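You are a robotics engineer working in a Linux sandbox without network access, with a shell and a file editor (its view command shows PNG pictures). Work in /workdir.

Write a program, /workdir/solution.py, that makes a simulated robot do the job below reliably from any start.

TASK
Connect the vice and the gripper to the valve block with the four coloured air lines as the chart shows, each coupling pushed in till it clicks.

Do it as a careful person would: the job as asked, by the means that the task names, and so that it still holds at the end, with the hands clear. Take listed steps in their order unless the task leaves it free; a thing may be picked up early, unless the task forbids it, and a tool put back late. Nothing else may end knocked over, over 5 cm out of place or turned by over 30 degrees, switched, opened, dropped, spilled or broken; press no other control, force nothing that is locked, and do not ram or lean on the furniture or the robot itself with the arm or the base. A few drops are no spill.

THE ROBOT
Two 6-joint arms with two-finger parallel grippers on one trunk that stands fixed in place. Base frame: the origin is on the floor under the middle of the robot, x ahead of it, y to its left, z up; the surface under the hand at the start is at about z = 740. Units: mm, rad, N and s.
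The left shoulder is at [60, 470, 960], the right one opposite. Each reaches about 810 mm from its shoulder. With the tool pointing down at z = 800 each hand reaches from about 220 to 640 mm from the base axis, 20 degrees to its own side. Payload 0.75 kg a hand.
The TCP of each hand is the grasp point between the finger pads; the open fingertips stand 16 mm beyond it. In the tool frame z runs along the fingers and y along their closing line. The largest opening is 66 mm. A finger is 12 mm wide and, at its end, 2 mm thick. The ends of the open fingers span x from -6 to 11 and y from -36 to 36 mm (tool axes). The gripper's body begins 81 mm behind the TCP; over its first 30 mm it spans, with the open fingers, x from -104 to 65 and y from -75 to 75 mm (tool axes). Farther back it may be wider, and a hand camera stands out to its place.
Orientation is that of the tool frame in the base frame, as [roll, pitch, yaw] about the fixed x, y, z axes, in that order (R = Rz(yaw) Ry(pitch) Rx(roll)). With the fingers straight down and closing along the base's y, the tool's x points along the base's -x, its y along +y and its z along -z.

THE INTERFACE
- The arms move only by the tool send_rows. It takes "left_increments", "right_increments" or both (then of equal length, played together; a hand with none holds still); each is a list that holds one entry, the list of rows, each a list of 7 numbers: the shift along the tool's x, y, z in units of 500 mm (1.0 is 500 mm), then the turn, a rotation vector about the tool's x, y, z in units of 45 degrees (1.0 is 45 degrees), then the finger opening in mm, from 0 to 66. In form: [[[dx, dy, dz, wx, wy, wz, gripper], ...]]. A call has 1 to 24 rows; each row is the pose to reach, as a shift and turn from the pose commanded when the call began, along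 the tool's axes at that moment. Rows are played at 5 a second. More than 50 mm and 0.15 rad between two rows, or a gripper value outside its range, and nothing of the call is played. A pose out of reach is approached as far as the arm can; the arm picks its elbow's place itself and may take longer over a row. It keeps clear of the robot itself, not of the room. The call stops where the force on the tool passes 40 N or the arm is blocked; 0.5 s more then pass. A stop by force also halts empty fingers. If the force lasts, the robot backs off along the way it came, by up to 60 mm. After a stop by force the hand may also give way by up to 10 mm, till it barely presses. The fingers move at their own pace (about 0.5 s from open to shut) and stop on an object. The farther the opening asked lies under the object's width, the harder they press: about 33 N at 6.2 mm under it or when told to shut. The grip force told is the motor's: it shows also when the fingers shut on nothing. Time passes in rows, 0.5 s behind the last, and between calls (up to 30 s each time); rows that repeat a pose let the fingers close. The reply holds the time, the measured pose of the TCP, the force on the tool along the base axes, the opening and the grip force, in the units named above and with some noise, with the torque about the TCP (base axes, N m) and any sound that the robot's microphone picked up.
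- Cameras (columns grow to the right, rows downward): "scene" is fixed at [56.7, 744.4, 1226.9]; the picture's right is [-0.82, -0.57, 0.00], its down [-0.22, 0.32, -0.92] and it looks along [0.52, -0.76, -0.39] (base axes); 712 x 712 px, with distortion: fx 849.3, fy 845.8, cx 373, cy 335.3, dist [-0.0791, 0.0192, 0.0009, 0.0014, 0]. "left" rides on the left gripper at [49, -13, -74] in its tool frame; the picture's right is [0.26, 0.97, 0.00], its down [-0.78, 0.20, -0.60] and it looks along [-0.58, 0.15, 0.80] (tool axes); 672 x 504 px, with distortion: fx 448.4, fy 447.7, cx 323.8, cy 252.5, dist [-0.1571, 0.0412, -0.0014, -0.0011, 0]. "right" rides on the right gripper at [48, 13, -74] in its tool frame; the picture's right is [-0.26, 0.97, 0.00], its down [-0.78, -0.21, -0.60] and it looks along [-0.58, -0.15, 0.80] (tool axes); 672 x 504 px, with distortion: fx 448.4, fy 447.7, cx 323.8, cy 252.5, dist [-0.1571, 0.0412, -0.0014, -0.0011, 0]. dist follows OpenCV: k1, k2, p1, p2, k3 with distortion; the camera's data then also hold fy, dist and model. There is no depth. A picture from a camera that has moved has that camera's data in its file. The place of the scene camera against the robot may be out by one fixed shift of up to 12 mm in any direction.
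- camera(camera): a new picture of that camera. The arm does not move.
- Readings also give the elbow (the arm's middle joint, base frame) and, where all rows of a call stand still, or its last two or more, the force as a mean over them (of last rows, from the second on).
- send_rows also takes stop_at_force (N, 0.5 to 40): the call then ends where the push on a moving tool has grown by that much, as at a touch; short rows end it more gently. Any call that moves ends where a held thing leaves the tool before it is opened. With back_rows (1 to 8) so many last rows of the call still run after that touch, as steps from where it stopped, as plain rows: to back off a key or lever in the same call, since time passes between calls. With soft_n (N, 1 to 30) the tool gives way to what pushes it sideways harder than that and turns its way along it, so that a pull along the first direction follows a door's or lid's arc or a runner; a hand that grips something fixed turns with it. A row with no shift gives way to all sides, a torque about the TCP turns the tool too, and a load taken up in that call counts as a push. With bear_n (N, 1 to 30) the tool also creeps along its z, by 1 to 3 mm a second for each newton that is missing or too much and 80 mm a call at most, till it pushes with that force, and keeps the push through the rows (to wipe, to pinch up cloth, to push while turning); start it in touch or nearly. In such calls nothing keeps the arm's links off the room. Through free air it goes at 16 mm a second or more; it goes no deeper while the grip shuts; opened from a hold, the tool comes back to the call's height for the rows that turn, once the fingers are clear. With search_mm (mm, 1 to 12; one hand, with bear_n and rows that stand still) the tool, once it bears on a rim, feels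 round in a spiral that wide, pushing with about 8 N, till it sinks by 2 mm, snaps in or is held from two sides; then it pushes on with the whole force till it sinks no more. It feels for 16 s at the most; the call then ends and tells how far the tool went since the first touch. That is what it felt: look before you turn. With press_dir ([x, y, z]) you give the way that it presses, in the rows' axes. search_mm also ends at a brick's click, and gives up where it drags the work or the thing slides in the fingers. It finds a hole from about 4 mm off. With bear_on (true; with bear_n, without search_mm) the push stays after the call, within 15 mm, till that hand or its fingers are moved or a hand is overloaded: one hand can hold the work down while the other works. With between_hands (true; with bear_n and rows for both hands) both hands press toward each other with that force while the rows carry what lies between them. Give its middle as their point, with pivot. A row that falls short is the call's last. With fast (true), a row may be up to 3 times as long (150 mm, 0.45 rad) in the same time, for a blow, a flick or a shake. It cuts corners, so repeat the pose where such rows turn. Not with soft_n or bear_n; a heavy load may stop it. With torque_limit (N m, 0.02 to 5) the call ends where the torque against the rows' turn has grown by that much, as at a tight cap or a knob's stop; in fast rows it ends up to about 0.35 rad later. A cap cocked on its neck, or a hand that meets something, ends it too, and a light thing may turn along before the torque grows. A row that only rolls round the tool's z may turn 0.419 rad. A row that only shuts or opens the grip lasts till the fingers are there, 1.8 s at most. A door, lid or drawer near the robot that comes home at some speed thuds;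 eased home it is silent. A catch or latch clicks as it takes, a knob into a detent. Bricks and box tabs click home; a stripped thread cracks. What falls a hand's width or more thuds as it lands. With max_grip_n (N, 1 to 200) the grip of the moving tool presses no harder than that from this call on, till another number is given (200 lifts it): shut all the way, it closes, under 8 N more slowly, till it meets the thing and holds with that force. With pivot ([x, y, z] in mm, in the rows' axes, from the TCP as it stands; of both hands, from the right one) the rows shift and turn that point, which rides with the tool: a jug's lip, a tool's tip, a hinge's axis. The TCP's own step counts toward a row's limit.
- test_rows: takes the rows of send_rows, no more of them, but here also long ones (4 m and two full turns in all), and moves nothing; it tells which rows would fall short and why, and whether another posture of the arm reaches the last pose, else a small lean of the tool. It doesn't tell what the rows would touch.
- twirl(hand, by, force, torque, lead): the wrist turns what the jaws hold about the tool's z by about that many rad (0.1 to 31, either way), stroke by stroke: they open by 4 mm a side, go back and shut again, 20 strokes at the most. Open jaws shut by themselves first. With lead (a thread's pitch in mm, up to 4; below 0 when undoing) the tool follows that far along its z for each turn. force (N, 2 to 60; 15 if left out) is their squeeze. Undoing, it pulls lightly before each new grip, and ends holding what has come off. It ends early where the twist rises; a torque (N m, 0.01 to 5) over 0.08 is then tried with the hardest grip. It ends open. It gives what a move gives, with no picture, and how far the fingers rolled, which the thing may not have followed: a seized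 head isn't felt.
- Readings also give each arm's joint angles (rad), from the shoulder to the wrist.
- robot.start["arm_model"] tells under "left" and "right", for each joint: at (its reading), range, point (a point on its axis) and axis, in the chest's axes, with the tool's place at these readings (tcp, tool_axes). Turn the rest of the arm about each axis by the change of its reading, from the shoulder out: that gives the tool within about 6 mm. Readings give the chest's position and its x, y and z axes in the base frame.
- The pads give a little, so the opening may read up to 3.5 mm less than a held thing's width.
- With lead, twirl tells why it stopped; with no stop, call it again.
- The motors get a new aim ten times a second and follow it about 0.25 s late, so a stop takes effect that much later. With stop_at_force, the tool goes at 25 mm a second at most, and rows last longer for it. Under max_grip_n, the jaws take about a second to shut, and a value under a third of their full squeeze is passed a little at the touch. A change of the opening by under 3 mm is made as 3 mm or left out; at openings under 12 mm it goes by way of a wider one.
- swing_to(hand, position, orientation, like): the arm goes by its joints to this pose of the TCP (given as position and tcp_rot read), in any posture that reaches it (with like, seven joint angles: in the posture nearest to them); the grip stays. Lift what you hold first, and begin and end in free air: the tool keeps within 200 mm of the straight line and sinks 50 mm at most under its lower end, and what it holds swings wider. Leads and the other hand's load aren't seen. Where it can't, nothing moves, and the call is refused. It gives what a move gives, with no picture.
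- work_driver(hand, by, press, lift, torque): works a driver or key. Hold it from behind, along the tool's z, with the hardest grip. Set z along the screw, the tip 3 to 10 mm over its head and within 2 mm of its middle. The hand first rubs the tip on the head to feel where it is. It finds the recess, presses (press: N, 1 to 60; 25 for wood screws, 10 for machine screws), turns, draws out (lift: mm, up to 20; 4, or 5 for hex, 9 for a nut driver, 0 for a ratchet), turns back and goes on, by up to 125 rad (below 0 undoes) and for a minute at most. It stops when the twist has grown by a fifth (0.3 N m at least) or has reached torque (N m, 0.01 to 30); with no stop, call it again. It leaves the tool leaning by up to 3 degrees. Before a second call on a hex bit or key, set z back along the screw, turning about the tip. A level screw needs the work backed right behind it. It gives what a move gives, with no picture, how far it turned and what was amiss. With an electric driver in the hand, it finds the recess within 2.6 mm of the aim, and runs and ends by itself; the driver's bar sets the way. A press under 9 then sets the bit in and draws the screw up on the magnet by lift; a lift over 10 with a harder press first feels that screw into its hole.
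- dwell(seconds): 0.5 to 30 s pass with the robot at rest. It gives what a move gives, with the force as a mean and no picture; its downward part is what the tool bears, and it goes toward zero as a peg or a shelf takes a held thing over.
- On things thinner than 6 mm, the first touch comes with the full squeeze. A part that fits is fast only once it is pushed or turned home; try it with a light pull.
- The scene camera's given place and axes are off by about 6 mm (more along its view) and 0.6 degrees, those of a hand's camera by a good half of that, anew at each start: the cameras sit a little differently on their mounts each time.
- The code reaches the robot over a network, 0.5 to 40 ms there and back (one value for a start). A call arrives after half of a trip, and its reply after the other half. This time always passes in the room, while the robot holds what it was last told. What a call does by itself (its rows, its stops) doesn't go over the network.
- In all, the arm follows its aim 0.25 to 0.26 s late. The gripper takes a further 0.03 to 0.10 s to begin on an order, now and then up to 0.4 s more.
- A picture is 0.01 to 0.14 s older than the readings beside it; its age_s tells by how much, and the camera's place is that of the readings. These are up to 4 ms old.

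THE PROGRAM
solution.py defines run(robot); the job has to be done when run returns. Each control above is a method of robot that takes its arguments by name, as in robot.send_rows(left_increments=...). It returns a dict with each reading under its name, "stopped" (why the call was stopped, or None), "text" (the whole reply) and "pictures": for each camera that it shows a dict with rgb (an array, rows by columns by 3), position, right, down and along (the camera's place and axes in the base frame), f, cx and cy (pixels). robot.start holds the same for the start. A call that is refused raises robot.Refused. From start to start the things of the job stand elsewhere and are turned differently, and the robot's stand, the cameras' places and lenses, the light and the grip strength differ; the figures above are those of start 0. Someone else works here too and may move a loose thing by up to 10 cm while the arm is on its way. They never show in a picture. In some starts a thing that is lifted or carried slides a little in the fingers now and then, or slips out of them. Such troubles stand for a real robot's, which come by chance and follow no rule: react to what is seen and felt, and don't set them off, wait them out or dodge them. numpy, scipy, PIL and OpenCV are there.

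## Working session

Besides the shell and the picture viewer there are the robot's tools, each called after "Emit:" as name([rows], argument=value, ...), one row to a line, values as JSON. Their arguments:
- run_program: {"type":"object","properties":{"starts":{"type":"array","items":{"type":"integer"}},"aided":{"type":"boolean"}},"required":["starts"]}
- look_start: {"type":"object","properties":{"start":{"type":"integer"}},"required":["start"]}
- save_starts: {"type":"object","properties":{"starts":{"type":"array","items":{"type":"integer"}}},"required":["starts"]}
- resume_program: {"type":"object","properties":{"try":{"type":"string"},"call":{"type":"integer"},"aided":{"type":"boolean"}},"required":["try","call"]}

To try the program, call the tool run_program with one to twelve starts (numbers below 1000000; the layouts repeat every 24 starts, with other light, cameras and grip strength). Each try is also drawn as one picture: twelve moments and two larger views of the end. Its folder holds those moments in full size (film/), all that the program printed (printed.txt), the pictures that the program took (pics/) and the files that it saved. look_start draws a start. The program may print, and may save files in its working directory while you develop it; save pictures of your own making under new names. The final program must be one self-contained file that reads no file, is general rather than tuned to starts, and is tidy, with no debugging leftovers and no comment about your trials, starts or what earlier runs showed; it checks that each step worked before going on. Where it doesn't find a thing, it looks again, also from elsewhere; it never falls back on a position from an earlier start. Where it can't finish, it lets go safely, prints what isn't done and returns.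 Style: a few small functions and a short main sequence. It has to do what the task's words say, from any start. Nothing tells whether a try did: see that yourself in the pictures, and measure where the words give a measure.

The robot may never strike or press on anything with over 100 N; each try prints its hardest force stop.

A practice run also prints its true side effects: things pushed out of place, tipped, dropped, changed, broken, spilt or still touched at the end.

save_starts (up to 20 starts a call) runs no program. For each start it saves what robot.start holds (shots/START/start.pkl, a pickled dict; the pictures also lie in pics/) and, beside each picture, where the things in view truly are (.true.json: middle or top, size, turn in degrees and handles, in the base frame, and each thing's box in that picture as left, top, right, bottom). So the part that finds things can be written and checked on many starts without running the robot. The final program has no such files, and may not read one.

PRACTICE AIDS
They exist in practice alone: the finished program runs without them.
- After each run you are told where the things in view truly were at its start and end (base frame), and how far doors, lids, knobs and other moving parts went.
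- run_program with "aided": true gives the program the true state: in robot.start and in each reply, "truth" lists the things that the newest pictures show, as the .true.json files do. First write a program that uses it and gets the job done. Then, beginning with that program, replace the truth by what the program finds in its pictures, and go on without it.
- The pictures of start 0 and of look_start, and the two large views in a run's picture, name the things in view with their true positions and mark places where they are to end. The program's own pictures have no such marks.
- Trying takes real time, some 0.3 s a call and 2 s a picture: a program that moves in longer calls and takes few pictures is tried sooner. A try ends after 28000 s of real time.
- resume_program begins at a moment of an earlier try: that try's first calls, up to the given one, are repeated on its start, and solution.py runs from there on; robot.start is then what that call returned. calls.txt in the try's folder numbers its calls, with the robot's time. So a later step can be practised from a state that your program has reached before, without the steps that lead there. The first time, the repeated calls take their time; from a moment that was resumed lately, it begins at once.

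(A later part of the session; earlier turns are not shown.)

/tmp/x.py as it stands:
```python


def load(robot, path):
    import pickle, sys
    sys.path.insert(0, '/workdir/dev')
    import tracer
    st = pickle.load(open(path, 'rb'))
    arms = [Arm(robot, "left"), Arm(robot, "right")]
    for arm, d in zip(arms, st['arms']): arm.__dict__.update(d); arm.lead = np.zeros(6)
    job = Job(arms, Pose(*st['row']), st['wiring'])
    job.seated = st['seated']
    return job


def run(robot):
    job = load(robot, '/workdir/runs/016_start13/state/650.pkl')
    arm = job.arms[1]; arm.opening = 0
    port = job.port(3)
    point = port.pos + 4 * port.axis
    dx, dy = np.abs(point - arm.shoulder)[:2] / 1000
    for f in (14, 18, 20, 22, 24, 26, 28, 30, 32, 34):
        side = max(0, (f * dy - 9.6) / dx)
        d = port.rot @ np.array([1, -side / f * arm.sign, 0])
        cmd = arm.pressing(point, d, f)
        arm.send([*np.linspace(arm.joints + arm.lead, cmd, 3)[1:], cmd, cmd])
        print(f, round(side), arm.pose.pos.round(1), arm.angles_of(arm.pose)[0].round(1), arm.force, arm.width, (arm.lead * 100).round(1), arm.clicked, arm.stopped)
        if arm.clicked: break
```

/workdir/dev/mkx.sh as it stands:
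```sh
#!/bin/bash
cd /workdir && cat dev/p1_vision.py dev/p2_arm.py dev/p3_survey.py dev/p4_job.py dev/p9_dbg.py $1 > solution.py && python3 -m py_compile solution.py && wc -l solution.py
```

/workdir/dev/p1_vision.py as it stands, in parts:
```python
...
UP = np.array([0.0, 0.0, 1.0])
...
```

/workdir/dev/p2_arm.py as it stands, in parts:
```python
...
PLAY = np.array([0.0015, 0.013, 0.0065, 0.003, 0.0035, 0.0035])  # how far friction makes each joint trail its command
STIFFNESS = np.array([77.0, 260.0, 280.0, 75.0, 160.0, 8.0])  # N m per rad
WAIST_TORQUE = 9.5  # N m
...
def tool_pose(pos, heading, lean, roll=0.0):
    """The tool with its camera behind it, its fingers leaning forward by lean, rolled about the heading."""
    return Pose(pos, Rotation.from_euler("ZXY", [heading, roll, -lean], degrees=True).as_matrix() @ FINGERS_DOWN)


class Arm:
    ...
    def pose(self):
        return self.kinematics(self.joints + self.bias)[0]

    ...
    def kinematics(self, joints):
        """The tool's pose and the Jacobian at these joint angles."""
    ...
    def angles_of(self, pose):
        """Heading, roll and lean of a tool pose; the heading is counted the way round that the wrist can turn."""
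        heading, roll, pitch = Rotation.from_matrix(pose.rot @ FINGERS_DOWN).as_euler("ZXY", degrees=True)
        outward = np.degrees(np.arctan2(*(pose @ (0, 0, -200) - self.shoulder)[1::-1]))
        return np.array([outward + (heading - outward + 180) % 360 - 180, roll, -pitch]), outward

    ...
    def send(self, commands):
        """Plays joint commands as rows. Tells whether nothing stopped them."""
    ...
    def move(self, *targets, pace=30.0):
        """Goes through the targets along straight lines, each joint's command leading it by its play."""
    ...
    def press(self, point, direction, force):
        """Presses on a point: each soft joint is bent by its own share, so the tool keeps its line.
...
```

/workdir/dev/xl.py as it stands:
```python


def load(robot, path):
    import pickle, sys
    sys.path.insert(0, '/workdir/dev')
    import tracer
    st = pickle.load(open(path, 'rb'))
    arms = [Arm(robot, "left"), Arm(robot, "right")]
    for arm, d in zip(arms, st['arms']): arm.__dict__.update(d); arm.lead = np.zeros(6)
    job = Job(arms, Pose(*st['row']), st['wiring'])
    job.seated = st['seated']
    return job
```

Emit:
run_program(starts=[2,3,4,5])

```text
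start 2: the program ran to its end; ended at 791 s after 447 calls; force stops 1, the hardest at 40 N; side effects: none; picture: runs/022_start2/film.png
truly, at the start (base frame, mm): blue air line middle [350.0, 301.0, 744.0]; blue coupling middle [401.0, 166.0, 747.0], turned -30.0 degrees; blue coupling middle [443.0, 190.0, 747.0], turned 150.0 degrees; yellow air line middle [322.0, -242.0, 744.0]; yellow coupling middle [270.0, -107.0, 747.0], turned 51.0 degrees; yellow coupling middle [318.0, -98.0, 747.0], turned 125.0 degrees; red air line middle [462.0, -189.0, 744.0]; red coupling middle [404.0, -60.0, 747.0], turned 107.0 degrees; red coupling middle [449.0, -44.0, 747.0], turned 115.0 degrees; green air line middle [393.0, 215.0, 750.0]; green coupling middle [344.0, 81.0, 747.0], turned 20.0 degrees; green coupling middle [392.0, 76.0, 747.0], turned -30.0 degrees
truly, at the end (base frame, mm): blue air line middle [352.0, 107.0, 771.0]; blue coupling middle [483.0, -10.0, 782.0], turned 91.0 degrees; blue coupling middle [482.0, 226.0, 783.0], turned -86.0 degrees; yellow air line middle [360.0, 137.0, 772.0]; yellow coupling middle [482.0, 274.0, 781.0], turned 18.0 degrees; yellow coupling middle [483.0, 30.0, 782.0], turned 85.0 degrees; red air line middle [355.0, -48.0, 764.0]; red coupling middle [483.0, 70.0, 782.0], turned -84.0 degrees; red coupling middle [483.0, -174.0, 782.0], turned -59.0 degrees; green air line middle [354.0, 1.0, 763.0]; green coupling middle [483.0, -126.0, 782.0], turned 101.0 degrees; green coupling middle [483.0, 110.0, 782.0], turned 177.0 degrees
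All eight couplings clicked home.

start 3: the program ran to its end; ended at 1456 s after 899 calls; force stops 8, the hardest at 40 N; side effects: none; picture: runs/022_start3/film.png
truly, at the start (base frame, mm): blue air line middle [456.0, 235.0, 744.0]; blue coupling middle [421.0, 96.0, 747.0], turned 21.0 degrees; blue coupling middle [469.0, 92.0, 747.0], turned 101.0 degrees; yellow air line middle [339.0, -287.0, 744.0]; yellow coupling middle [327.0, -143.0, 747.0], turned 35.0 degrees; yellow coupling middle [375.0, -147.0, 747.0], turned 108.0 degrees; red air line middle [512.0, -230.0, 744.0]; red coupling middle [448.0, -107.0, 747.0], turned 121.0 degrees; red coupling middle [491.0, -84.0, 747.0], turned 111.0 degrees; green air line middle [399.0, 127.0, 744.0]; green coupling middle [383.0, 4.0, 747.0], turned 18.0 degrees; green coupling middle [427.0, -15.0, 747.0], turned 85.0 degrees
truly, at the end (base frame, mm): blue air line middle [403.0, 54.0, 764.0]; blue coupling middle [533.0, -60.0, 782.0], turned -115.0 degrees; blue coupling middle [533.0, 175.0, 782.0], turned 91.0 degrees; yellow air line middle [406.0, 83.0, 761.0]; yellow coupling middle [531.0, 223.0, 782.0], turned 21.0 degrees; yellow coupling middle [533.0, -20.0, 781.0], turned -86.0 degrees; red air line middle [406.0, -91.0, 769.0]; red coupling middle [533.0, 20.0, 782.0], turned -97.0 degrees; red coupling middle [533.0, -224.0, 782.0], turned 161.0 degrees; green air line middle [413.0, -69.0, 762.0]; green coupling middle [533.0, -176.0, 781.0], turned -166.0 degrees; green coupling middle [533.0, 60.0, 781.0], turned 96.0 degrees
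All eight couplings clicked home.

start 4: the program ran to its end; ended at 1105 s after 630 calls; force stops 2, the hardest at 40 N; side effects: none; picture: runs/022_start4/film.png
truly, at the start (base frame, mm): blue air line middle [477.0, 336.0, 744.0]; blue coupling middle [415.0, 219.0, 747.0], turned 14.0 degrees; blue coupling middle [454.0, 190.0, 747.0], turned 100.0 degrees; yellow air line middle [327.0, -105.0, 744.0]; yellow coupling middle [266.0, 25.0, 747.0], turned 55.0 degrees; yellow coupling middle [312.0, 38.0, 747.0], turned 129.0 degrees; red air line middle [436.0, -113.0, 744.0]; red coupling middle [421.0, 29.0, 747.0], turned 92.0 degrees; red coupling middle [469.0, 27.0, 747.0], turned 90.0 degrees; green air line middle [248.0, 361.0, 744.0]; green coupling middle [284.0, 221.0, 747.0], turned 178.0 degrees; green coupling middle [328.0, 241.0, 747.0], turned 175.0 degrees
truly, at the end (base frame, mm): blue air line middle [368.0, 163.0, 772.0]; blue coupling middle [483.0, 276.0, 782.0], turned 91.0 degrees; blue coupling middle [483.0, 41.0, 783.0], turned 85.0 degrees; yellow air line middle [383.0, 203.0, 762.0]; yellow coupling middle [483.0, 81.0, 782.0], turned 86.0 degrees; yellow coupling middle [483.0, 323.0, 782.0], turned 66.0 degrees; red air line middle [354.0, -2.0, 762.0]; red coupling middle [483.0, 119.0, 782.0], turned -97.0 degrees; red coupling middle [483.0, -124.0, 782.0], turned -27.0 degrees; green air line middle [449.0, 77.0, 772.0]; green coupling middle [483.0, -75.0, 782.0], turned -93.0 degrees; green coupling middle [483.0, 159.0, 782.0], turned -88.0 degrees
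All eight couplings clicked home.

start 5: the program ran to its end; ended at 844 s after 484 calls; force stops 2, the hardest at 40 N; side effects: none; picture: runs/022_start5/film.png
truly, at the start (base frame, mm): blue air line middle [523.0, 277.0, 744.0]; blue coupling middle [424.0, 173.0, 747.0], turned 46.0 degrees; blue coupling middle [463.0, 145.0, 747.0], turned 45.0 degrees; yellow air line middle [422.0, -314.0, 744.0]; yellow coupling middle [384.0, -175.0, 747.0], turned 42.0 degrees; yellow coupling middle [431.0, -170.0, 747.0], turned 118.0 degrees; red air line middle [407.0, -174.0, 746.0]; red coupling middle [397.0, -33.0, 747.0], turned 38.0 degrees; red coupling middle [445.0, -36.0, 747.0], turned 99.0 degrees; green air line middle [305.0, 253.0, 744.0]; green coupling middle [306.0, 110.0, 747.0], turned 125.0 degrees; green coupling middle [353.0, 118.0, 747.0], turned 88.0 degrees
truly, at the end (base frame, mm): blue air line middle [403.0, 57.0, 765.0]; blue coupling middle [533.0, -60.0, 782.0], turned 22.0 degrees; blue coupling middle [532.0, 176.0, 782.0], turned 90.0 degrees; yellow air line middle [404.0, 102.0, 764.0]; yellow coupling middle [532.0, 224.0, 782.0], turned -97.0 degrees; yellow coupling middle [533.0, -20.0, 781.0], turned 84.0 degrees; red air line middle [403.0, -101.0, 767.0]; red coupling middle [533.0, 19.0, 783.0], turned 95.0 degrees; red coupling middle [533.0, -224.0, 782.0], turned -88.0 degrees; green air line middle [404.0, -58.0, 762.0]; green coupling middle [533.0, -176.0, 782.0], turned -117.0 degrees; green coupling middle [533.0, 60.0, 782.0], turned 90.0 degrees
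All eight couplings clicked home.
```

```bash
cd /workdir; cat > dev/an.py <<'EOF'
import sys,re,glob
for run in sys.argv[1:]:
  for d in sorted(glob.glob(f'/workdir/runs/{run}'), key=lambda s:(len(s),s)):
    print('=====',d.split('/')[-1])
    line=''; lastpic=''
    for l in open(d+'/log.txt'):
        l=l.rstrip()
        m=re.match(r'  pic (\d+) (\w+)',l)
        if m: lastpic=m.group(1)
        if l.startswith('state'):
            if line: print(line)
            line=f"@{l.split()[1]} p{lastpic}"
        elif l.startswith('ORDER'): line+=' '+''.join(w[0] for w in re.findall(r"'(\w+)'",l.split(']')[0]))
        elif l.startswith('HAUL'): line+=f" H({l.split()[1]},{l.split()[2][0]})"
        elif l.startswith('WORK'):
            m=re.match(r'WORK (\w+) (\w+) \[(.*?)\] hpr\[ *(\S+).*?\] (.*) (\S+)$',l)
            xy=[round(float(v)) for v in m.group(3).split()[:2]]
            line+=f" {m.group(1)[0]} {m.group(2)} {xy[0]},{xy[1]},{float(m.group(4)):.0f}>{m.group(5).replace('valve ','').replace('gripper ','g').replace('vice ','v')[:2]}/{m.group(6)}"
        elif l.startswith('grip '): line+=f" c{l.split()[1]}{'' if 'True' in l else '!'}"
        elif l.startswith('gripped'): line+=f" w{float(l.split()[1]):.0f}"
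        elif l.startswith('put'): line+=f" put{l.split()[1]}"
        elif l.startswith('regrip'): line+=f" R{float(l.split()[1]):.0f}"
        elif l.startswith('tip push'): line+=f" {l.split()[2]}"
        elif l.startswith('tip 5'): line+=" f"
        elif l.startswith('PLUG'): line+=' OK' if 'True' in l else ' FAIL'
        elif l.startswith('    mv'):
            if 'snap' in l: line+=' *'
            elif 'heard' in l: line+=' ['+re.search(r'heard: (\w+)',l).group(1)+']'
            if 'passed its limit' in l: line+=' [F]'
            elif 'blocked' in l: line+=' [B]'
            elif 'left the tool' in l: line+=' [slip]'
            elif 'stopped' in l or 'short' in l: line+=' ['+l[l.index(' w')+6:][:80]+']'
    print(line)
EOF
python3 dev/an.py '022_*'
```

```text
===== 022_start2
@35 p15 ygrb H(0.0,r) w5 H(0.0,l) w5 H(0.37,l) w5
@108 p31 r yellow 265,-107,100>vO/None c0.24 w14 put0.8
@123 p34 r yellow 360,-52,10>C/12 c0.0 w16 f 18 20 * 22 OK
@151 p40 l yellow 340,165,60>vO/0 c0.0 w16 f 18 20 22 24 R8 12 19 22 * 24 OK
@193 p47 l green 271,520,-116>gO/None c0.48 w16 put1.1
@217 p53 l green 391,243,38>A/0 c0.09 w16 f 18 * 20 OK
@254 p63 r green 366,-100,-54>gO/0 c0.0 w16 f 18 20 22 24 R9 12 19 22 * 24 OK
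@296 p70 r red 398,-241,100>B/None c0.0 w16 put0.55
@310 p73 r red 425,-189,-18>gC/0 c0.0 w16 f 18 * 20 OK
@338 p79 l red 389,7,38>B/0 c0.0 w16 f 18 20 22 24 R8 12 19 22 * 24 OK
@377 p85 l blue 344,302,-70>D/-6 c0.0 w16 f 18 20 22 * 24 OK
@407 p91 l blue 400,268,52>vC/0 c0.48 w14 f 18 20 22 24 R7 12 19 22 * 24 OK
===== 022_start3
@35 p15 ygbr H(0.0,r) w5 H(0.0,l) w5 H(0.0,l) w5
@108 p31 r yellow 330,-145,88>vO/None c0.0 w15 put0.68
@123 p34 l yellow 312,180,70>vO/0 c0.0 w15 f 18 20 22 24 R8 12 19 22 24 * 26 OK
@166 p41 l yellow 461,90,-38>C/-24 c0.0 w15 f 18 20 22 24 R8 12 19 22 24 26 28 R8 12 21 24 27 29 31 R8 12 23 26 [F] 29 FAIL put0.17
@229 p47 l yellow 417,-53,-68>C/-24 c0.0 w15 f 18 20 22 24 R9 12 19 22 24 26 [F] 28 R8 12 21 24 27 29 31 R9 12 23 26 29 32 [F] 35 FAIL put0.21
@294 p53 l yellow 422,-30,-60>C/-24 c0.0 w15 f 18 20 22 24 R8 12 19 22 24 26 28 R8 12 21 24 27 29 [F] 31 R8 12 23 26 [F] 29 FAIL put0.25
@357 p59 l yellow 416,-13,-60>C/-24 c0.0 w15 f 18 20 22 24 R8 12 19 22 24 26 28 R8 12 21 24 27 29 31 R8 12 23 26 * 29 OK
@417 p65 l green 329,309,-120>gO/None c0.0 w15 put0.85
@433 p68 l green 449,198,-6>A/0 c1.2! w4 put0.28
@455 p73 r green 410,43,-10>gO/0 c0.69 w14 f 18 20 22 24 R8 12 19 22 24 26 28 R8 12 21 24 27 29 31 R8 12 23 26 29 32 35 FAIL put0.19
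@521 p79 r green 437,-186,-20>gO/0 c0.0 w15 f 18 20 22 24 R8 12 19 22 * 24 OK
@560 p85 l green 437,39,18>A/0 c0.0 w14 f 18 20 22 * 24 OK
@590 p91 l blue 423,300,-96>D/None c0.0 w15 put0.71
@605 p94 r blue 439,-94,-28>D/0 c0.0 w15 f 18 20 22 24 R9 12 19 22 * 24 OK
@647 p101 l blue 464,178,30>vC/0 c0.08 w15 f 18 20 22 24 R8 12 19 22 24 26 * 28 OK
@691 p108 r red 461,-299,100>B/24 c0.0 w15 f 18 20 22 24 R9 12 19 22 24 26 28 R8 12 21 24 27 29 31 R8 12 23 26 [F] 29 FAIL put0.3
@755 p114 l red 422,110,52>B/-12 c0.0 w15 f 18 20 [B] 22 24 R7 12 19 22 24 26 28 R8 12 21 24 27 [F] 29 R8 12 23 26 29 32 [F] 35 FAIL put0.33
@823 p121 l red 438,76,40>B/-12 c0.0 w15 f 18 20 * 22 OK
@855 p128 r red 474,-193,-20>gC/0 c0.0 w15 f 18 20 22 24 R9 12 19 22 24 * 26 OK
===== 022_start4
@33 p14 yrgb H(0.18,l) w0 H(0.0,r) w5 H(0.57,l) w5 H(0.77,l) w0
@103 p26 r yellow 264,28,108>vO/None c0.0 w15 put0.79
@119 p29 l yellow 352,72,58>vO/0 c0.0 w15 f 18 20 22 24 R8 12 19 22 * 24 OK
@158 p35 l yellow 360,156,-80>C/0 c0.0 w15 f 18 20 22 24 R8 12 19 22 24 * 26 OK
@197 p41 r red 385,-193,90>B/None c0.0
@206 p44 r red 384,-193,90>B/None c0.31 w15 put0.55
@220 p47 r red 446,-149,-20>gC/0 c0.0 w15 f 18 20 22 24 R8 12 19 22 24 * 26 OK
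@260 p53 l red 390,72,46>B/0 c0.12
@269 p56 l red 391,72,44>B/0 c0.15 w15 f 18 20 22 24 R7 12 19 22 * 24 OK
@311 p63 l green 268,382,-90>gO/None c1.0! w15 put0.78
@328 p65 l green 290,180,158>A/0 c1.35! w0
@345 p68 l green 289,179,160>A/0 c1.62 w14 f 18 20 * 22 OK
@379 p75 r green 352,84,48>gO/0 c0.69 w13 f 18 20 22 24 R9 12 19 22 * 24 OK
@420 p82 l blue 413,221,-128>D/0 c0.0 w15 f R0 R0 R0 FAIL
@461 p88 l blue 461,35,-52>vC/0 c1.23! w4 put0.69
@485 p94 l blue 374,359,34>vC/0 c0.0 w15 f 18 20 22 24 R7 12 19 22 * 24 OK
@524 p100 l blue 388,102,-80>D/0 c0.13 w13 f 18 20 22 24 R8 12 19 22 24 26 28 R8 12 21 24 27 [F] 29 R7 12 23 26 29 [F] 32 FAIL put0.25
@587 p106 l blue 349,-14,-78>D/0 c0.0 w15 f 18 20 22 24 R7 12 19 22 * 24 OK
===== 022_start5
@35 p15 ygbr H(0.22,l) w0 H(0.09,r) w4 H(0.38,l) w5 H(0.62,l) w5
@115 p31 r yellow 359,-247,120>vO/None c0.0 w16 put0.82
@131 p34 r yellow 485,-124,-20>C/12 c0.0 w15 f 18 20 22 24 R9 12 19 22 24 26 28 R9 12 21 24 27 * 29 OK
@185 p41 l yellow 455,104,40>vO/0 c0.0 w15 [slip] FAIL
@204 p45 l yellow 462,108,40>vO/0 c0.0 w15 f 18 20 22 24 R8 12 19 22 * 24 OK
@243 p51 l green 293,303,-100>gO/None c0.0 w15 put0.86
@258 p54 l green 428,223,42>A/0 c0.0 w15 f 18 20 22 24 * OK
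@291 p61 r green 440,-92,-40>gO/0 c0.0 w15 f 18 20 22 24 R9 12 19 22 24 26 * 28 OK
@335 p68 l blue 464,296,-100>D/None c0.0 w15 put0.68
@350 p71 l blue 502,210,32>vC/0 c0.2 w13 f 18 20 22 24 * OK
@383 p78 r blue 443,-72,-48>D/0 c0.0 w15 f 18 20 * 22 OK
@415 p85 r red 472,-301,62>gC/0 c0.0 w15 f 18 20 22 24 R8 12 19 22 * 24 OK
@453 p91 r red 288,-174,102>B/24 c0.0 w15 f 18 20 22 * [F] 24 OK
```

```bash
cd /workdir; awk '/^state 455/,/^state 521/' runs/022_start3/log.txt | cut -c1-150 | grep -v "^  pic.*over" | paste -sd'\n' | sed 's/err \[0. 0. 0.\] 0.0//' | awk 'NR>8' | sed ':a;N;$!ba;s/\ntip/ tip/g'
```

```text
  pic 76 lying [413.7  41.3 747.9] hpr[-10.9  -0.9  -1. ] 0.97
    mv r t=789.3 [403.  39. 769.] [-11.  12.  18.] err [ 0.4 -0.2  0.1] 0.3 F[ -6.8 -10.1   1.8] w27.9
    mv r t=790.4 [405.  40. 761.] [-11.  12.  18.] err [0.7 1.6 2.1] 0.6 F[-4.8 -8.   3.9] w27.9
gripped 13.6 32.9
    mv r t=794.1 [398.  38. 852.] [-11.  12.  18.] err [-1.1 -3.2 -8.6] 1.0 F[ 0.3  1.6 -6.3] w13.6
    mv r t=798.7 [ 484. -179.  799.] [-1. 12. 18.] err [-2.7  7.5  3.2] 1.3 F[-7.3 -3.8  1.1] w13.3
  pic 77 held [-1.9  0.6 17.1] hpr[-179.5  -15.9 -150.4] 0.74
  pic 78 ring [ 0.9  1.1 -0.2] 1.0
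    mv r t=800.5 [ 497. -178.  799.] [ 0.  0. 16.] err [0.2 0.  0.4] 0.4 F[-7.6 -5.5  1.5] w13.3 tip [-19.7   0.1   0.6]
    mv r t=801.7 [ 506. -178.  799.] [ 0.  0. 16.] err [-1.1  2.  -0.1] 0.1 F[-7.5 -3.8  1. ] w13.3 tip [-12.2   2.   -0.1]
  pic 79 ring [ 0.3 -0.5 -0.2] 0.99
    mv r t=802.9 [ 512. -178.  799.] [ 0.  0. 16.] err [-0.1 -0.6 -0.1] 0.3 F[-8.7 -4.9  0.6] w13.3 tip [-5.1  0.3 -0.2]
    mv r t=804.1 [ 517. -179.  799.] [ 0.  0. 16.] err [-0.4  0.7  0.6] 0.2 F[-9.1 -4.8  0.5] w13.3 tip [-0.4  0.8  0.5]
    mv r t=805.0 [ 520. -178.  799.] [ 0.  0. 16.] err [-1.  -1.2 -0.9] 0.2 F[-9.1 -4.5  1.1] w13.3 tip [ 2.  -1.  -0.8]
    mv r t=806.2 [ 520. -179.  798.] [ 0.  0. 16.]  F[-9.9 -1.1  0.2] w13.3 tip 5 [ 3.   0.2 -0.4]
    mv r t=807.3 [ 523. -178.  798.] [ 0.  0. 16.]  F[-16.2  -3.5  -0.2] w13.3 tip 10 [ 5.4  0.4 -0.5]
    mv r t=808.5 [ 526. -178.  798.] [-0.  0. 16.]  F[-18.4  -3.4  -0.9] w13.3 tip 14 [ 8.4  0.  -0.5]
    mv r t=809.8 [ 527. -178.  798.] [-0.  0. 16.]  F[-22.8  -3.7  -0.7] w13.3 tip push 18 [ 9.5  0.2 -0.6]
    mv r t=811.2 [ 527. -178.  798.] [-0.  1. 15.]  F[-30.1  -5.8   0.8] w13.3 tip push 20 [ 9.8  0.2 -0.6]
    mv r t=812.5 [ 527. -178.  798.] [-1.  1. 15.]  F[-31.3  -6.5  -0.4] w13.3 tip push 22 [ 9.9  0.3 -0.5]
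    mv r t=813.9 [ 528. -178.  798.] [-1.  1. 15.]  F[-30.2  -2.8   1.2] w13.3 tip push 24 [10.1  0.3 -0.7]
    mv r t=815.0 [ 527. -178.  799.] [-1.  1. 15.]  F[-2.1  1.3  2.8] w13.3
    mv r t=818.3 [ 498. -178.  791.] [-1.  1. 15.] err [ 4.9 -3.9  0.3] 0.5 F[ 9.5  6.9 -4.2] w24.5
    mv r t=819.5 [ 504. -178.  791.] [-1.  1. 15.] err [-0.5 -1.2  0.4] 0.3 F[-8.2 -5.8  1.3] w24.5
regrip 8.5
    mv r t=822.0 [ 503. -175.  793.] [-1.  0. 15.]  F[-19.1  -5.9  -0.3] w8.5 tip push 12 [8.4 0.2 0.3]
    mv r t=823.3 [ 504. -175.  793.] [-1.  0. 14.]  F[-21.5  -2.6   2.2] w8.5 tip push 19 [8.8 0.6 0.9]
    mv r t=824.6 [ 504. -174.  794.] [-1.  0. 14.]  F[-27.7  -6.5   0. ] w8.5 tip push 22 [8.9 0.7 1. ]
    mv r t=826.0 [ 504. -174.  794.] [-1.  0. 14.]  F[-29.   -5.2  -0.4] w8.5 tip push 24 [9.1 0.8 0.9]
    mv r t=827.3 [ 505. -174.  794.] [-1.  0. 14.]  F[-32.7  -6.6   1. ] w8.5 tip push 26 [9.5 0.9 1.1]
    mv r t=828.7 [ 505. -174.  794.] [-1.  0. 14.]  F[-33.1  -5.5   0.7] w8.5 tip push 28 [9.6 1.1 1.2]
    mv r t=829.8 [ 504. -174.  795.] [-1. -0. 13.]  F[-5.6 -5.4 -2.2] w8.5
    mv r t=833.1 [ 498. -178.  791.] [-1. -0. 13.] err [ 1.1  0.2 -1.7] 0.3 F[10.4  6.5 -3.8] w24.5
    mv r t=834.3 [ 504. -178.  791.] [-1. -0. 13.] err [-1.2  1.1  2. ] 0.3 F[-7.8 -5.3  1.6] w24.5
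regrip 8.2
    mv r t=836.8 [ 503. -175.  793.] [-2.  0. 13.]  F[-15.7  -4.2   1.1] w8.2 tip push 12 [ 8.3  0.3 -0.1]
    mv r t=838.1 [ 503. -175.  793.] [-1.  0. 13.]  F[-24.8  -4.2  -0.5] w8.2 tip push 21 [ 8.7  0.6 -0.1]
    mv r t=839.5 [ 504. -175.  794.] [-1.  0. 12.]  F[-30.2  -5.3  -0.4] w8.2 tip push 24 [ 9.1  1.1 -0.1]
    mv r t=840.8 [ 504. -174.  794.] [-1.  0. 12.]  F[-33.8  -7.5   0.2] w8.2 tip push 27 [9.4 1.7 0.3]
    mv r t=842.2 [ 505. -174.  795.] [-1.  0. 12.]  F[-37.4  -7.6   0.9] w8.2 tip push 29 [9.7 2.3 0.2]
    mv r t=843.5 [ 505. -174.  795.] [-0.  0. 11.]  F[-39.5  -8.4  -0.1] w8.2 tip push 31 [ 9.8  2.6 -0. ]
    mv r t=844.7 [ 504. -174.  795.] [-0. -0. 11.]  F[-2.2 -1.2 -2.1] w8.2
    mv r t=847.4 [ 499. -178.  791.] [-0. -0. 11.] err [ 0.2 -0.2 -1.2] 0.6 F[ 9.1  7.1 -3.7] w24.1
    mv r t=848.5 [ 505. -178.  791.] [-0. -0. 11.] err [-0.8  0.2  1.4] 0.2 F[-8.1 -6.   2.3] w24.1
regrip 8.5
    mv r t=851.4 [ 505. -175.  792.] [-0.  1. 11.]  F[-17.1  -4.1   0.9] w8.5 tip push 12 [ 8.5  0.2 -0.2]
    mv r t=852.7 [ 506. -176.  792.] [-0.  1. 11.]  F[-23.9  -3.2  -0.7] w8.5 tip push 23 [ 9.7  0.  -0.1]
    mv r t=854.1 [ 507. -176.  793.] [ 0.  1. 11.]  F[-29.3  -3.6  -1.4] w8.5 tip push 26 [10.4  0.2  0. ]
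    mv r t=855.4 [ 507. -176.  793.] [ 0.  1. 11.]  F[-30.8  -4.    0.4] w8.5 tip push 29 [10.9  0.4  0. ]
    mv r t=856.8 [ 507. -175.  793.] [ 1.  1. 11.]  F[-31.6  -0.5   1.3] w8.8 tip push 32 [11.3  1.1  0.2]
    mv r t=858.1 [ 507. -175.  793.] [ 1.  1. 11.]  F[-36.5  -4.6  -0.4] w8.8 tip push 35 [11.4  1.8  0.2]
    mv r t=859.3 [ 507. -175.  793.] [ 1.  1. 11.]  F[ 0.1 -0.3  0.4] w8.8
PLUG green gripper OPEN False
    mv r t=862.5 [ 467. -175.  853.] [ 1.  1. 11.] err [-1.1  0.1 -2.4] 0.3 F[ 0.7  0.7 -5.8] w8.5
put 0.19 [ 437.5 -181.4  748.5] hpr[-0.2  0.   0. ]
    mv r t=863.9 [ 410. -179.  830.] [-0.  0. 11.] err [ 2.8 -1.1  1.9] 0.6 F[ 7.7  6.2 -3.3] w8.5
    mv r t=866.2 [ 410. -179.  760.] [-0.  0. 11.] err [-1.  -0.8  0.5] 0.1 F[-0.5 -0.5  2.7] w8.5
    mv r t=869.1 [ 400. -180.  804.] [-0.  0. 11.] err [ 0.6  0.1 -0. ] 0.2 F[ 5.8  4.8 -4.8] w28.6
state 521 green
```

```bash
cd /workdir; awk '/^state 166/,/^state 229/' runs/022_start3/log.txt | cut -c1-150 | grep -v "^  pic.*over" | paste -sd'\n' | sed 's/err \[0. 0. 0.\] 0.0//' | awk 'NR>8' | sed ':a;N;$!ba;s/\ntip/ tip/g'; grep "^cal" runs/022_start3/log.txt | tail -1
```

```text
    mv l t=342.4 [456.  92. 766.] [-36.   0.  18.] err [ 0.1 -1.   0.4] 0.2 F[-6.8  5.2  2.5] w27.9
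    mv l t=343.6 [458.  91. 758.] [-36.   0.  18.] err [-0.7  0.5  1. ] 0.2 F[-6.6  6.1  3.7] w27.9
gripped 15.3 32.8
    mv l t=347.3 [452.  95. 848.] [-36.   0.  18.] err [ 0.9  2.2 -4.5] 0.6 F[ 0.5 -0.8 -4.9] w15.3
    mv l t=351.6 [484. -17. 795.] [ -0. -24.  18.] err [ 0.6 -1.5  2.4] 0.3 F[-8.1  8.6  2.7] w15.3
  pic 45 held [-3.2 -0.9 14.6] hpr[-179.1  -15.6  178.5] 0.97
  pic 46 ring [ 1.3 -0.5 -0.3] 1.0
    mv l t=353.1 [497. -16. 794.] [  1. -24.  15.] err [-1.8 -1.  -0.4] 0.4 F[-9.4  8.7  1.3] w15.3 tip [-21.8  -1.2  -0.4]
    mv l t=354.5 [506. -16. 794.] [  1. -24.  15.] err [ 0.2  0.8 -0.1] 0.2 F[-9.   8.4  1.4] w15.3 tip [-10.9   0.8  -0.2]
  pic 47 ring [-0.2  0.2 -0.1] 0.87
    mv l t=355.8 [512. -16. 794.] [  1. -24.  15.] err [-0.  -0.3  0.1] 0.1 F[-10.1   9.7   1.1] w15.3 tip [-5.  -0.1  0. ]
    mv l t=356.9 [517. -16. 794.] [  1. -24.  15.] err [-0.4 -1.   0.4] 0.3 F[-11.    9.4   2.2] w15.3 tip [-0.3 -0.9  0.6]
    mv l t=357.9 [520. -16. 794.] [  1. -24.  15.] err [-0.9 -0.4 -0.5] 0.3 F[-13.4  11.2   2.6] w15.3 tip [ 2.1 -0.6 -0.5]
    mv l t=359.0 [521. -16. 794.] [  1. -24.  15.]  F[-15.5  12.1   1.7] w15.3 tip 5 [ 3.5 -0.6 -0.3]
    mv l t=360.1 [522. -16. 794.] [  1. -24.  15.]  F[-16.8   7.2   0.6] w15.3 tip 10 [ 4.7 -0.5 -0.3]
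    mv l t=361.3 [524. -15. 794.] [  0. -25.  15.]  F[-21.5   8.9   1.1] w15.3 tip 14 [7.2 0.  0. ]
    mv l t=362.6 [525. -15. 794.] [ -0. -25.  15.]  F[-22.    4.1   0. ] w15.3 tip push 18 [ 7.5 -0.2 -0.1]
    mv l t=364.1 [525. -16. 794.] [ -0. -25.  15.]  F[-17.8  -0.2   3.1] w15.3 tip push 20 [ 7.9 -0.6  0.1]
    mv l t=365.4 [526. -16. 795.] [ -0. -25.  15.]  F[-21.3   4.5   1.8] w15.3 tip push 22 [ 8.2 -0.9  0.2]
    mv l t=366.8 [526. -16. 794.] [ -0. -25.  15.]  F[-33.8  14.7   0. ] w15.3 tip push 24 [ 8.5 -1.  -0.2]
    mv l t=368.1 [526. -15. 795.] [ -0. -25.  14.]  F[-6.5  6.2  0.6] w15.3
    mv l t=371.1 [499. -18. 790.] [ -0. -25.  14.] err [ 2.2  2.7 -4.6] 0.4 F[ 13.  -11.9  -4.2] w24.1
    mv l t=372.4 [505. -18. 790.] [ -0. -25.  14.] err [-0.3 -1.9  4.8] 0.3 F[-9.8  9.4  2.3] w24.1
regrip 8.2
    mv l t=374.9 [504. -20. 794.] [ -1. -25.  15.]  F[-14.2   3.8   1.6] w8.2 tip push 12 [ 8.  -0.1 -0.3]
    mv l t=376.2 [505. -20. 794.] [ -1. -25.  15.]  F[-26.4   8.8   0.7] w8.2 tip push 19 [ 8.3 -0.5 -0.4]
    mv l t=377.6 [505. -19. 794.] [ -2. -25.  15.]  F[-31.2  12.8   0.6] w8.2 tip push 22 [ 9.  -0.4 -0.3]
    mv l t=378.9 [505. -19. 794.] [ -2. -24.  15.]  F[-32.6  13.4  -1. ] w8.2 tip push 24 [ 9.2 -0.7  0. ]
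    mv l t=380.3 [506. -20. 794.] [ -4. -24.  15.]  F[-28.2  10.9  -0.3] w8.2 tip push 26 [ 9.6 -2.   0.4]
    mv l t=381.6 [506. -20. 794.] [ -5. -24.  16.]  F[-32.1  14.   -0.5] w8.5 tip push 28 [ 9.8 -3.1  1.1]
    mv l t=383.0 [505. -18. 795.] [ -5. -24.  16.]  F[-1.   1.2  0.1] w8.5
    mv l t=385.5 [499. -19. 790.] [ -5. -24.  16.] err [ 0.3  2.2 -5. ] 0.3 F[ 11.1 -12.2  -5.2] w24.5
    mv l t=386.8 [505. -19. 790.] [ -5. -24.  16.] err [-1.2 -2.4  4.3] 0.1 F[-10.6   9.8   2. ] w24.5
regrip 8.2
    mv l t=389.5 [503. -20. 792.] [ -5. -24.  15.]  F[-17.7   7.7   0.6] w8.2 tip push 12 [ 8.1 -0.3 -0.5]
    mv l t=390.9 [504. -20. 791.] [ -6. -24.  16.]  F[-25.1   8.4   0.2] w8.2 tip push 21 [ 9.2 -0.5 -1.2]
    mv l t=392.2 [505. -20. 792.] [ -6. -24.  16.]  F[-21.6   2.9   0.8] w8.2 tip push 24 [10.2 -0.9 -0.8]
    mv l t=393.6 [505. -20. 792.] [ -8. -23.  17.]  F[-33.7  15.7  -0.1] w8.2 tip push 27 [10.5 -2.1 -0.2]
    mv l t=394.9 [505. -20. 792.] [ -9. -23.  17.]  F[-31.8  14.7  -1. ] w8.2 tip push 29 [10.5 -3.6  0.5]
    mv l t=396.3 [506. -20. 792.] [-11. -23.  18.]  F[-27.3   8.5  -0.5] w8.5 tip push 31 [11.1 -5.4  1.5]
    mv l t=397.8 [505. -19. 792.] [-10. -23.  17.]  F[-9.1  9.1  0.4] w8.5
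    mv l t=400.3 [499. -19. 790.] [-10. -23.  17.] err [ 1.2  1.6 -3.9] 0.3 F[ 4.3 -3.7 -4.8] w24.5
    mv l t=401.6 [505. -19. 790.] [-10. -23.  17.] err [-2.2 -2.   4.1] 0.5 F[-8.7  8.8  1.4] w24.5
regrip 7.8
    mv l t=404.1 [502. -19. 792.] [-10. -22.  16.]  F[-23.1  11.3   1.7] w7.8 tip push 12 [ 8.1 -0.2 -0.6]
    mv l t=405.5 [504. -19. 792.] [-11. -22.  16.]  F[-31.5  13.8   0.6] w7.5 tip push 23 [ 9.8 -0.1 -0.1]
    mv l t=406.9 [505. -19. 792.] [-12. -22.  16.]  F[-36.2  17.2  -0.3] w7.8 tip push 26 [10.3 -1.4 -0.1]
    mv l t=407.7 [504. -18. 793.] [-11. -22.  16.]  F[-11.6  11.    2. ] w7.8 stopped in row 2 (left hand): the force on the tool pa tip push 29 [ 9.7  0.  -0.2]
    mv l t=408.9 [504. -18. 793.] [-11. -22.  16.]  F[-5.2  5.4  1.4] w7.8
PLUG yellow valve C False
    mv l t=412.2 [464. -18. 853.] [-11. -22.  16.] err [ 0.2  2.6 -8. ] 0.6 F[ 1.3 -0.8 -6.1] w4.4
put 0.17 [438.1 -21.4 748.5] hpr[-0.2  0.   0. ]
    mv l t=413.7 [408. -19. 833.] [-10. -23.  17.] err [ 1.1 -1.2  1.9] 0.5 F[ 8.1 -9.3 -4.9] w4.4
    mv l t=416.1 [408. -19. 763.] [-10. -23.  17.] err [ 0.  -1.3  4.7] 0.4 F[-4.7  5.7  2.8] w4.4
    mv l t=418.8 [399.  -1. 808.] [-11. -23.  17.] err [-3.1 -1.1 -3.5] 0.1 F[ 5.9 -8.3 -4.8] w28.6
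state 229 yellow
cal [[0.5, 0.1, -0.1, -1.2, -1.2, -3.1, -2.6, 1.1, -1.1], [0.5, -0.1, 0.0, -2.4, -0.5, 0.9, -1.1, 1.5, -1.7]] [548.1  -1.8 783. ] hpr[-0.2  0.   0. ] 10.59
```

```bash
cd /workdir; grep -E " (813.9|828.7|843.5) " runs/022_start3/calls.txt; cat > dev/x6.py <<'EOF'


def run(robot):
    job = load(robot, '/workdir/runs/022_start3/state/455.pkl')
    arm, other = job.arms[1], job.arms[0]; arm.opening = 0
    port = job.port(6)
    r = robot.camera(camera='right')
    print([t for t in r['truth'] if 'green' in str(t)][:3])
    other.opening = 66
    other.move(tool_pose(port @ (-60, 190, 150), -70, 20), tool_pose(port @ (-55, 130, 60), -80, 35))
    r = robot.camera(camera='left')
    r = robot.camera(camera='scene')
EOF
cat dev/xl.py dev/x6.py > /tmp/x.py; dev/mkx.sh /tmp/x.py
```

```text
482 813.9 s send_rows
493 828.7 s send_rows
504 843.5 s send_rows
1208 solution.py
```

Emit:
resume_program(try="022_start3", call=504, aided=true)

```text
start 3: the program ran to its end; ended at 849 s after 4 calls; force stops 5, the hardest at 40 N; side effects: al green line a is still touched; al green line is still touched; picture: runs/023_start3/film.png
truly, at the start (base frame, mm): blue air line middle [456.0, 235.0, 744.0]; blue coupling middle [421.0, 96.0, 747.0], turned 21.0 degrees; blue coupling middle [469.0, 92.0, 747.0], turned 101.0 degrees; yellow air line middle [339.0, -287.0, 744.0]; yellow coupling middle [327.0, -143.0, 747.0], turned 35.0 degrees; yellow coupling middle [375.0, -147.0, 747.0], turned 108.0 degrees; red air line middle [512.0, -230.0, 744.0]; red coupling middle [448.0, -107.0, 747.0], turned 121.0 degrees; red coupling middle [491.0, -84.0, 747.0], turned 111.0 degrees; green air line middle [399.0, 127.0, 744.0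]; green coupling middle [383.0, 4.0, 747.0], turned 18.0 degrees; green coupling middle [427.0, -15.0, 747.0], turned 85.0 degrees
truly, at the end (base frame, mm): blue air line middle [467.0, 432.0, 744.0]; blue coupling middle [421.0, 296.0, 747.0], turned 161.0 degrees; blue coupling middle [479.0, 286.0, 747.0], turned 93.0 degrees; yellow air line middle [426.0, 49.0, 771.0]; yellow coupling middle [531.0, 222.0, 782.0], turned 64.0 degrees; yellow coupling middle [533.0, -20.0, 782.0], turned -88.0 degrees; red air line middle [492.0, -428.0, 744.0]; red coupling middle [459.0, -293.0, 747.0], turned 86.0 degrees; red coupling middle [519.0, -281.0, 747.0], turned 119.0 degrees; green air line middle [424.0, -22.0, 756.0]; green coupling middle [527.0, -174.0, 783.0], turned 73.0 degrees; green coupling middle [522.0, 140.0, 747.0], turned -67.0 degrees; air line chart middle [837.0, -104.0, 873.0], turned -97.0 degrees
[{'name': 'green air line', 'centre': [424.0, -22.0, 756.0], 'corners': [[349.0, 1.0, 743.0], [350.0, -41.0, 750.0], [504.0, -172.0, 784.0], [500.0, 136.0, 747.0]], 'top_z': 785.0}, {'name': 'green coupling', 'centre': [527.0, -174.0, 783.0], 'size': [15.0, 17.0, 50.0], 'yaw': 74.0, 'tilt': 87, 'foot_top_z': [772.0, 794.0]}, {'name': 'green coupling', 'centre': [522.0, 140.0, 747.0], 'size': [15.0, 17.0, 50.0], 'yaw': -65.0, 'tilt': 90, 'foot_top_z': [740.0, 755.0]}]
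```

```bash
cd /workdir; ls runs/023_start3/pics | tail; python3 - <<'EOF'
import cv2,glob,numpy as np
fs=sorted(glob.glob('/workdir/runs/023_start3/pics/*.png'))[-3:]
ims=[cv2.imread(f) for f in fs]
print(fs)
ims=[cv2.resize(i,(int(i.shape[1]*600/i.shape[0]),600)) for i in ims[:2]]
cv2.imwrite('/workdir/v/a.png',np.hstack([i[::-1,::-1] for i in ims]))
EOF
```

```text
557_right.json
557_right.png
559_left.json
559_left.png
560_scene.json
560_scene.png
['/workdir/runs/023_start3/pics/557_right.png', '/workdir/runs/023_start3/pics/559_left.png', '/workdir/runs/023_start3/pics/560_scene.png']
```

View /workdir/v/a.png

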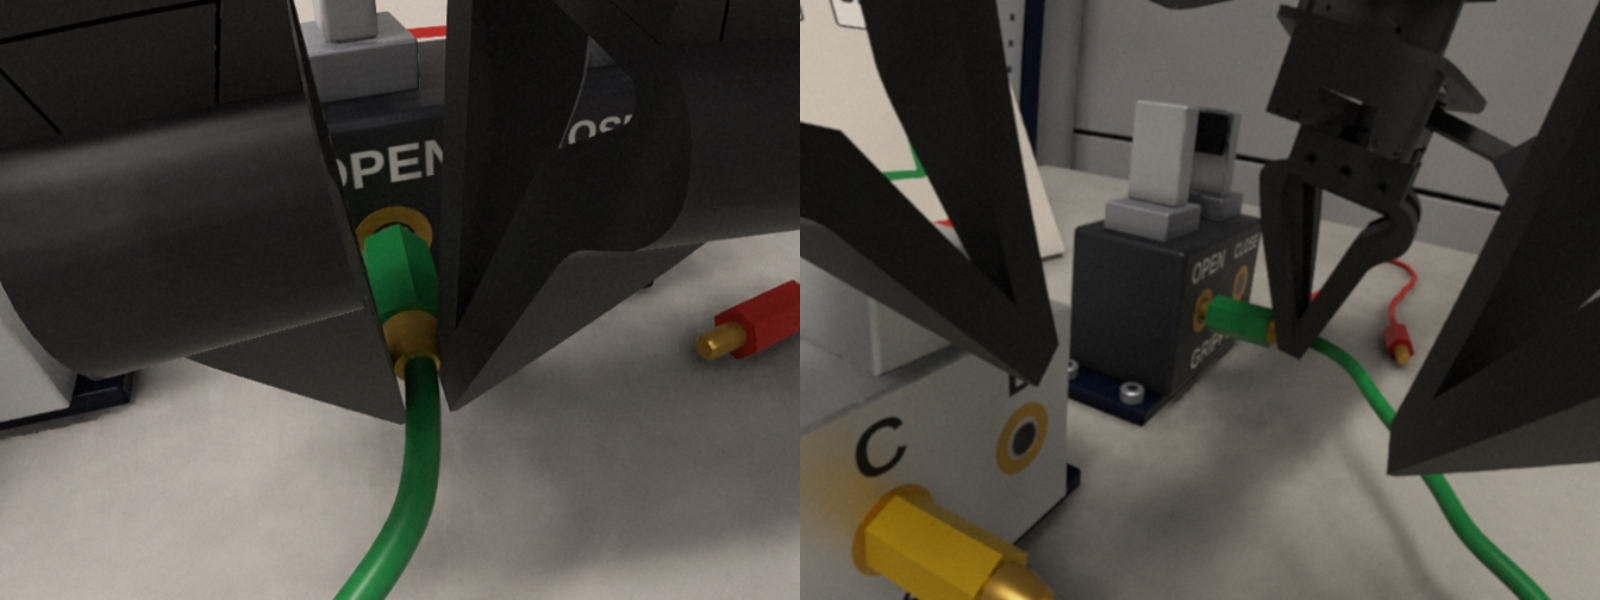

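```bash
cd /workdir; cat > dev/x6.py <<'EOF'


def run(robot):
    job = load(robot, '/workdir/runs/022_start3/state/455.pkl')
    arm, other = job.arms[1], job.arms[0]; arm.opening = 0
    port = job.port(6)
    arm.lead = np.array(LEAD)
    for f in (14, 22, 24, 26, 28, 30, 32, 34):
        arm.press(port.pos + 4 * port.axis, port.axis, f)
        r = robot.camera(camera='right')
        t = [t for t in r['truth'] if t['name'] == 'green coupling' and t['centre'][1] < 0][0]
        print(f, arm.pose.pos.round(1), arm.angles_of(arm.pose)[0].round(1), arm.force, arm.width, arm.clicked, arm.stopped, t['centre'], t['tilt'])
        if arm.clicked: break
LEAD = [0] * 6
EOF
cat dev/xl.py dev/x6.py > /tmp/x.py; dev/mkx.sh /tmp/x.py
```

```text
1210 solution.py
```

Emit:
resume_program(try="022_start3", call=483, aided=true)

```text
start 3: the program ran to its end; ended at 826 s after 16 calls; force stops 7, the hardest at 40 N; side effects: al green line a is still touched; picture: runs/024_start3/film.png
truly, at the start (base frame, mm): blue air line middle [456.0, 235.0, 744.0]; blue coupling middle [421.0, 96.0, 747.0], turned 21.0 degrees; blue coupling middle [469.0, 92.0, 747.0], turned 101.0 degrees; yellow air line middle [339.0, -287.0, 744.0]; yellow coupling middle [327.0, -143.0, 747.0], turned 35.0 degrees; yellow coupling middle [375.0, -147.0, 747.0], turned 108.0 degrees; red air line middle [512.0, -230.0, 744.0]; red coupling middle [448.0, -107.0, 747.0], turned 121.0 degrees; red coupling middle [491.0, -84.0, 747.0], turned 111.0 degrees; green air line middle [399.0, 127.0, 744.0]; green coupling middle [383.0, 4.0, 747.0], turned 18.0 degrees; green coupling middle [427.0, -15.0, 747.0], turned 85.0 degrees
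truly, at the end (base frame, mm): blue air line middle [467.0, 432.0, 744.0]; blue coupling middle [421.0, 296.0, 747.0], turned 161.0 degrees; blue coupling middle [479.0, 286.0, 747.0], turned 93.0 degrees; yellow air line middle [427.0, 47.0, 775.0]; yellow coupling middle [531.0, 222.0, 782.0], turned 73.0 degrees; yellow coupling middle [533.0, -20.0, 782.0], turned -88.0 degrees; red air line middle [492.0, -428.0, 744.0]; red coupling middle [459.0, -293.0, 747.0], turned 86.0 degrees; red coupling middle [519.0, -281.0, 747.0], turned 119.0 degrees; green air line middle [424.0, -25.0, 758.0]; green coupling middle [528.0, -176.0, 783.0], turned 84.0 degrees; green coupling middle [522.0, 140.0, 747.0], turned 107.0 degrees; air line chart middle [837.0, -104.0, 873.0], turned -97.0 degrees
14 [ 527.7 -178.1  798.3] [-0.8  0.6 14.9] [-26.2  -6.4   1.4] 13.3 False None [528.0, -176.0, 783.0] 86
22 [ 527.9 -178.   798.3] [-0.9  0.5 14.6] [-34.3  -8.    1.4] 13.3 False None [529.0, -176.0, 783.0] 86
24 [ 528.  -178.   798.2] [-0.9  0.5 14.5] [-36.7  -7.1   1.7] 13.3 False None [529.0, -175.0, 783.0] 86
26 [ 529.2 -177.8  798.4] [-0.9  0.4 14.1] [-33.8  -6.5   0.3] 13.3 False None [529.0, -175.0, 783.0] 86
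28 [ 531.8 -177.7  798.9] [-0.8  0.3 14.2] [-36.1  -6.   -2.1] 13.3 False None [529.0, -175.0, 784.0] 86
30 [ 539.5 -178.3  801.5] [-0.2  0.6 14.9] [-33.   -4.4  -3.2] 13.3 False None [529.0, -176.0, 783.0] 86
32 [ 539.  -178.1  801.5] [-0.5  0.6 14.8] [-0.3  0.1  2.6] 13.3 False stopped in row 3 (right hand): the force on the tool passed its limit at 40 N (the readings are from after the stop); the commanded pose is now the measured one [528.0, -175.0, 783.0] 87
34 [ 539.1 -178.1  801.5] [-0.2  0.5 14.7] [0.3 0.3 4.2] 13.3 False stopped in row 4 (right hand): the force on the tool passed its limit at 40 N (the readings are from after the stop); the commanded pose is now the measured one [528.0, -176.0, 783.0] 87
```

```bash
cd /workdir; cat > dev/x6.py <<'EOF'


def press2(self, point, direction, force, twist):
    tool, jacobian = self.kinematics(self.joints + self.bias)
    ahead, aside = (jacobian.T @ np.r_[way, np.cross(point - tool.pos, way)] / 1000 for way in (direction, np.cross(UP, direction)))
    excess = force * ahead[0] - np.clip(force * ahead[0], -WAIST_TORQUE, WAIST_TORQUE)
    shift = np.linalg.lstsq(jacobian, twist, rcond=1e-6)[0]
    turning = np.linalg.lstsq(jacobian, np.r_[direction, 0, 0, 0], rcond=1e-6)[0] + shift
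    command = self.joints + shift + PLAY * np.clip(turning / 3e-4, -1, 1) * (force > 0) + (force * ahead - excess * aside / aside[0]) / STIFFNESS
    self.send([(self.joints + self.lead + command) / 2] + [command] * 3)


def run(robot):
    job = load(robot, '/workdir/runs/022_start3/state/455.pkl')
    arm, other = job.arms[1], job.arms[0]; arm.opening = 0
    port = job.port(6)
    point = port.pos + 4 * port.axis
    for f, p, y in ((14, 0, 0), (14, -2, 0), (14, -2, 0), (20, 0, 0), (22, 0, 0), (24, 0, 0), (10, 0, -2), (22, 0, 0), (24, 0, 0)):
        w = np.radians([0, p, y])
        press2(arm, point, port.axis, f, np.r_[np.cross(w, arm.pose.pos - point), w])
        r = robot.camera(camera='right')
        t = [t for t in r['truth'] if t['name'] == 'green coupling' and t['centre'][1] < 0][0]
        print(f, p, y, arm.pose.pos.round(1), arm.angles_of(arm.pose)[0].round(1), arm.force, arm.width, arm.clicked, arm.stopped, t['centre'], t['tilt'], t['yaw'], t['foot_top_z'])
        if arm.clicked: break
EOF
cat dev/xl.py dev/x6.py > /tmp/x.py; dev/mkx.sh /tmp/x.py
```

```text
1220 solution.py
```

Emit:
resume_program(try="022_start3", call=483, aided=true)

```text
start 3: the program ran to its end; ended at 819 s after 6 calls; force stops 0; side effects: al green line a is still touched; picture: runs/025_start3/film.png
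truly, at the start (base frame, mm): blue air line middle [456.0, 235.0, 744.0]; blue coupling middle [421.0, 96.0, 747.0], turned 21.0 degrees; blue coupling middle [469.0, 92.0, 747.0], turned 101.0 degrees; yellow air line middle [339.0, -287.0, 744.0]; yellow coupling middle [327.0, -143.0, 747.0], turned 35.0 degrees; yellow coupling middle [375.0, -147.0, 747.0], turned 108.0 degrees; red air line middle [512.0, -230.0, 744.0]; red coupling middle [448.0, -107.0, 747.0], turned 121.0 degrees; red coupling middle [491.0, -84.0, 747.0], turned 111.0 degrees; green air line middle [399.0, 127.0, 744.0]; green coupling middle [383.0, 4.0, 747.0], turned 18.0 degrees; green coupling middle [427.0, -15.0, 747.0], turned 85.0 degrees
truly, at the end (base frame, mm): blue air line middle [467.0, 432.0, 744.0]; blue coupling middle [421.0, 296.0, 747.0], turned 161.0 degrees; blue coupling middle [479.0, 286.0, 747.0], turned 93.0 degrees; yellow air line middle [428.0, 46.0, 772.0]; yellow coupling middle [531.0, 222.0, 782.0], turned 73.0 degrees; yellow coupling middle [533.0, -20.0, 782.0], turned -88.0 degrees; red air line middle [492.0, -428.0, 744.0]; red coupling middle [459.0, -293.0, 747.0], turned 86.0 degrees; red coupling middle [519.0, -281.0, 747.0], turned 119.0 degrees; green air line middle [426.0, -25.0, 755.0]; green coupling middle [533.0, -175.0, 781.0], turned 92.0 degrees; green coupling middle [522.0, 140.0, 747.0], turned 96.0 degrees; air line chart middle [837.0, -104.0, 873.0], turned -97.0 degrees
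14 0 0 [ 527.7 -178.1  798.3] [-0.8  0.5 14.9] [-26.9  -7.    1.6] 13.3 False None [528.0, -176.0, 783.0] 86 82.0 [771.0, 795.0]
14 -2 0 [ 528.5 -177.6  796.6] [-1.2  0.9 16.4] [-5.6  6.3 -1.9] 13.3 False None [529.0, -175.0, 782.0] 90 89.0 [771.0, 792.0]
14 -2 0 [ 531.5 -178.   795.9] [-1.1  1.  18.5] [-2.5  7.1 -1.4] 13.3 True None [533.0, -175.0, 781.0] 92 92.0 [770.0, 793.0]
```

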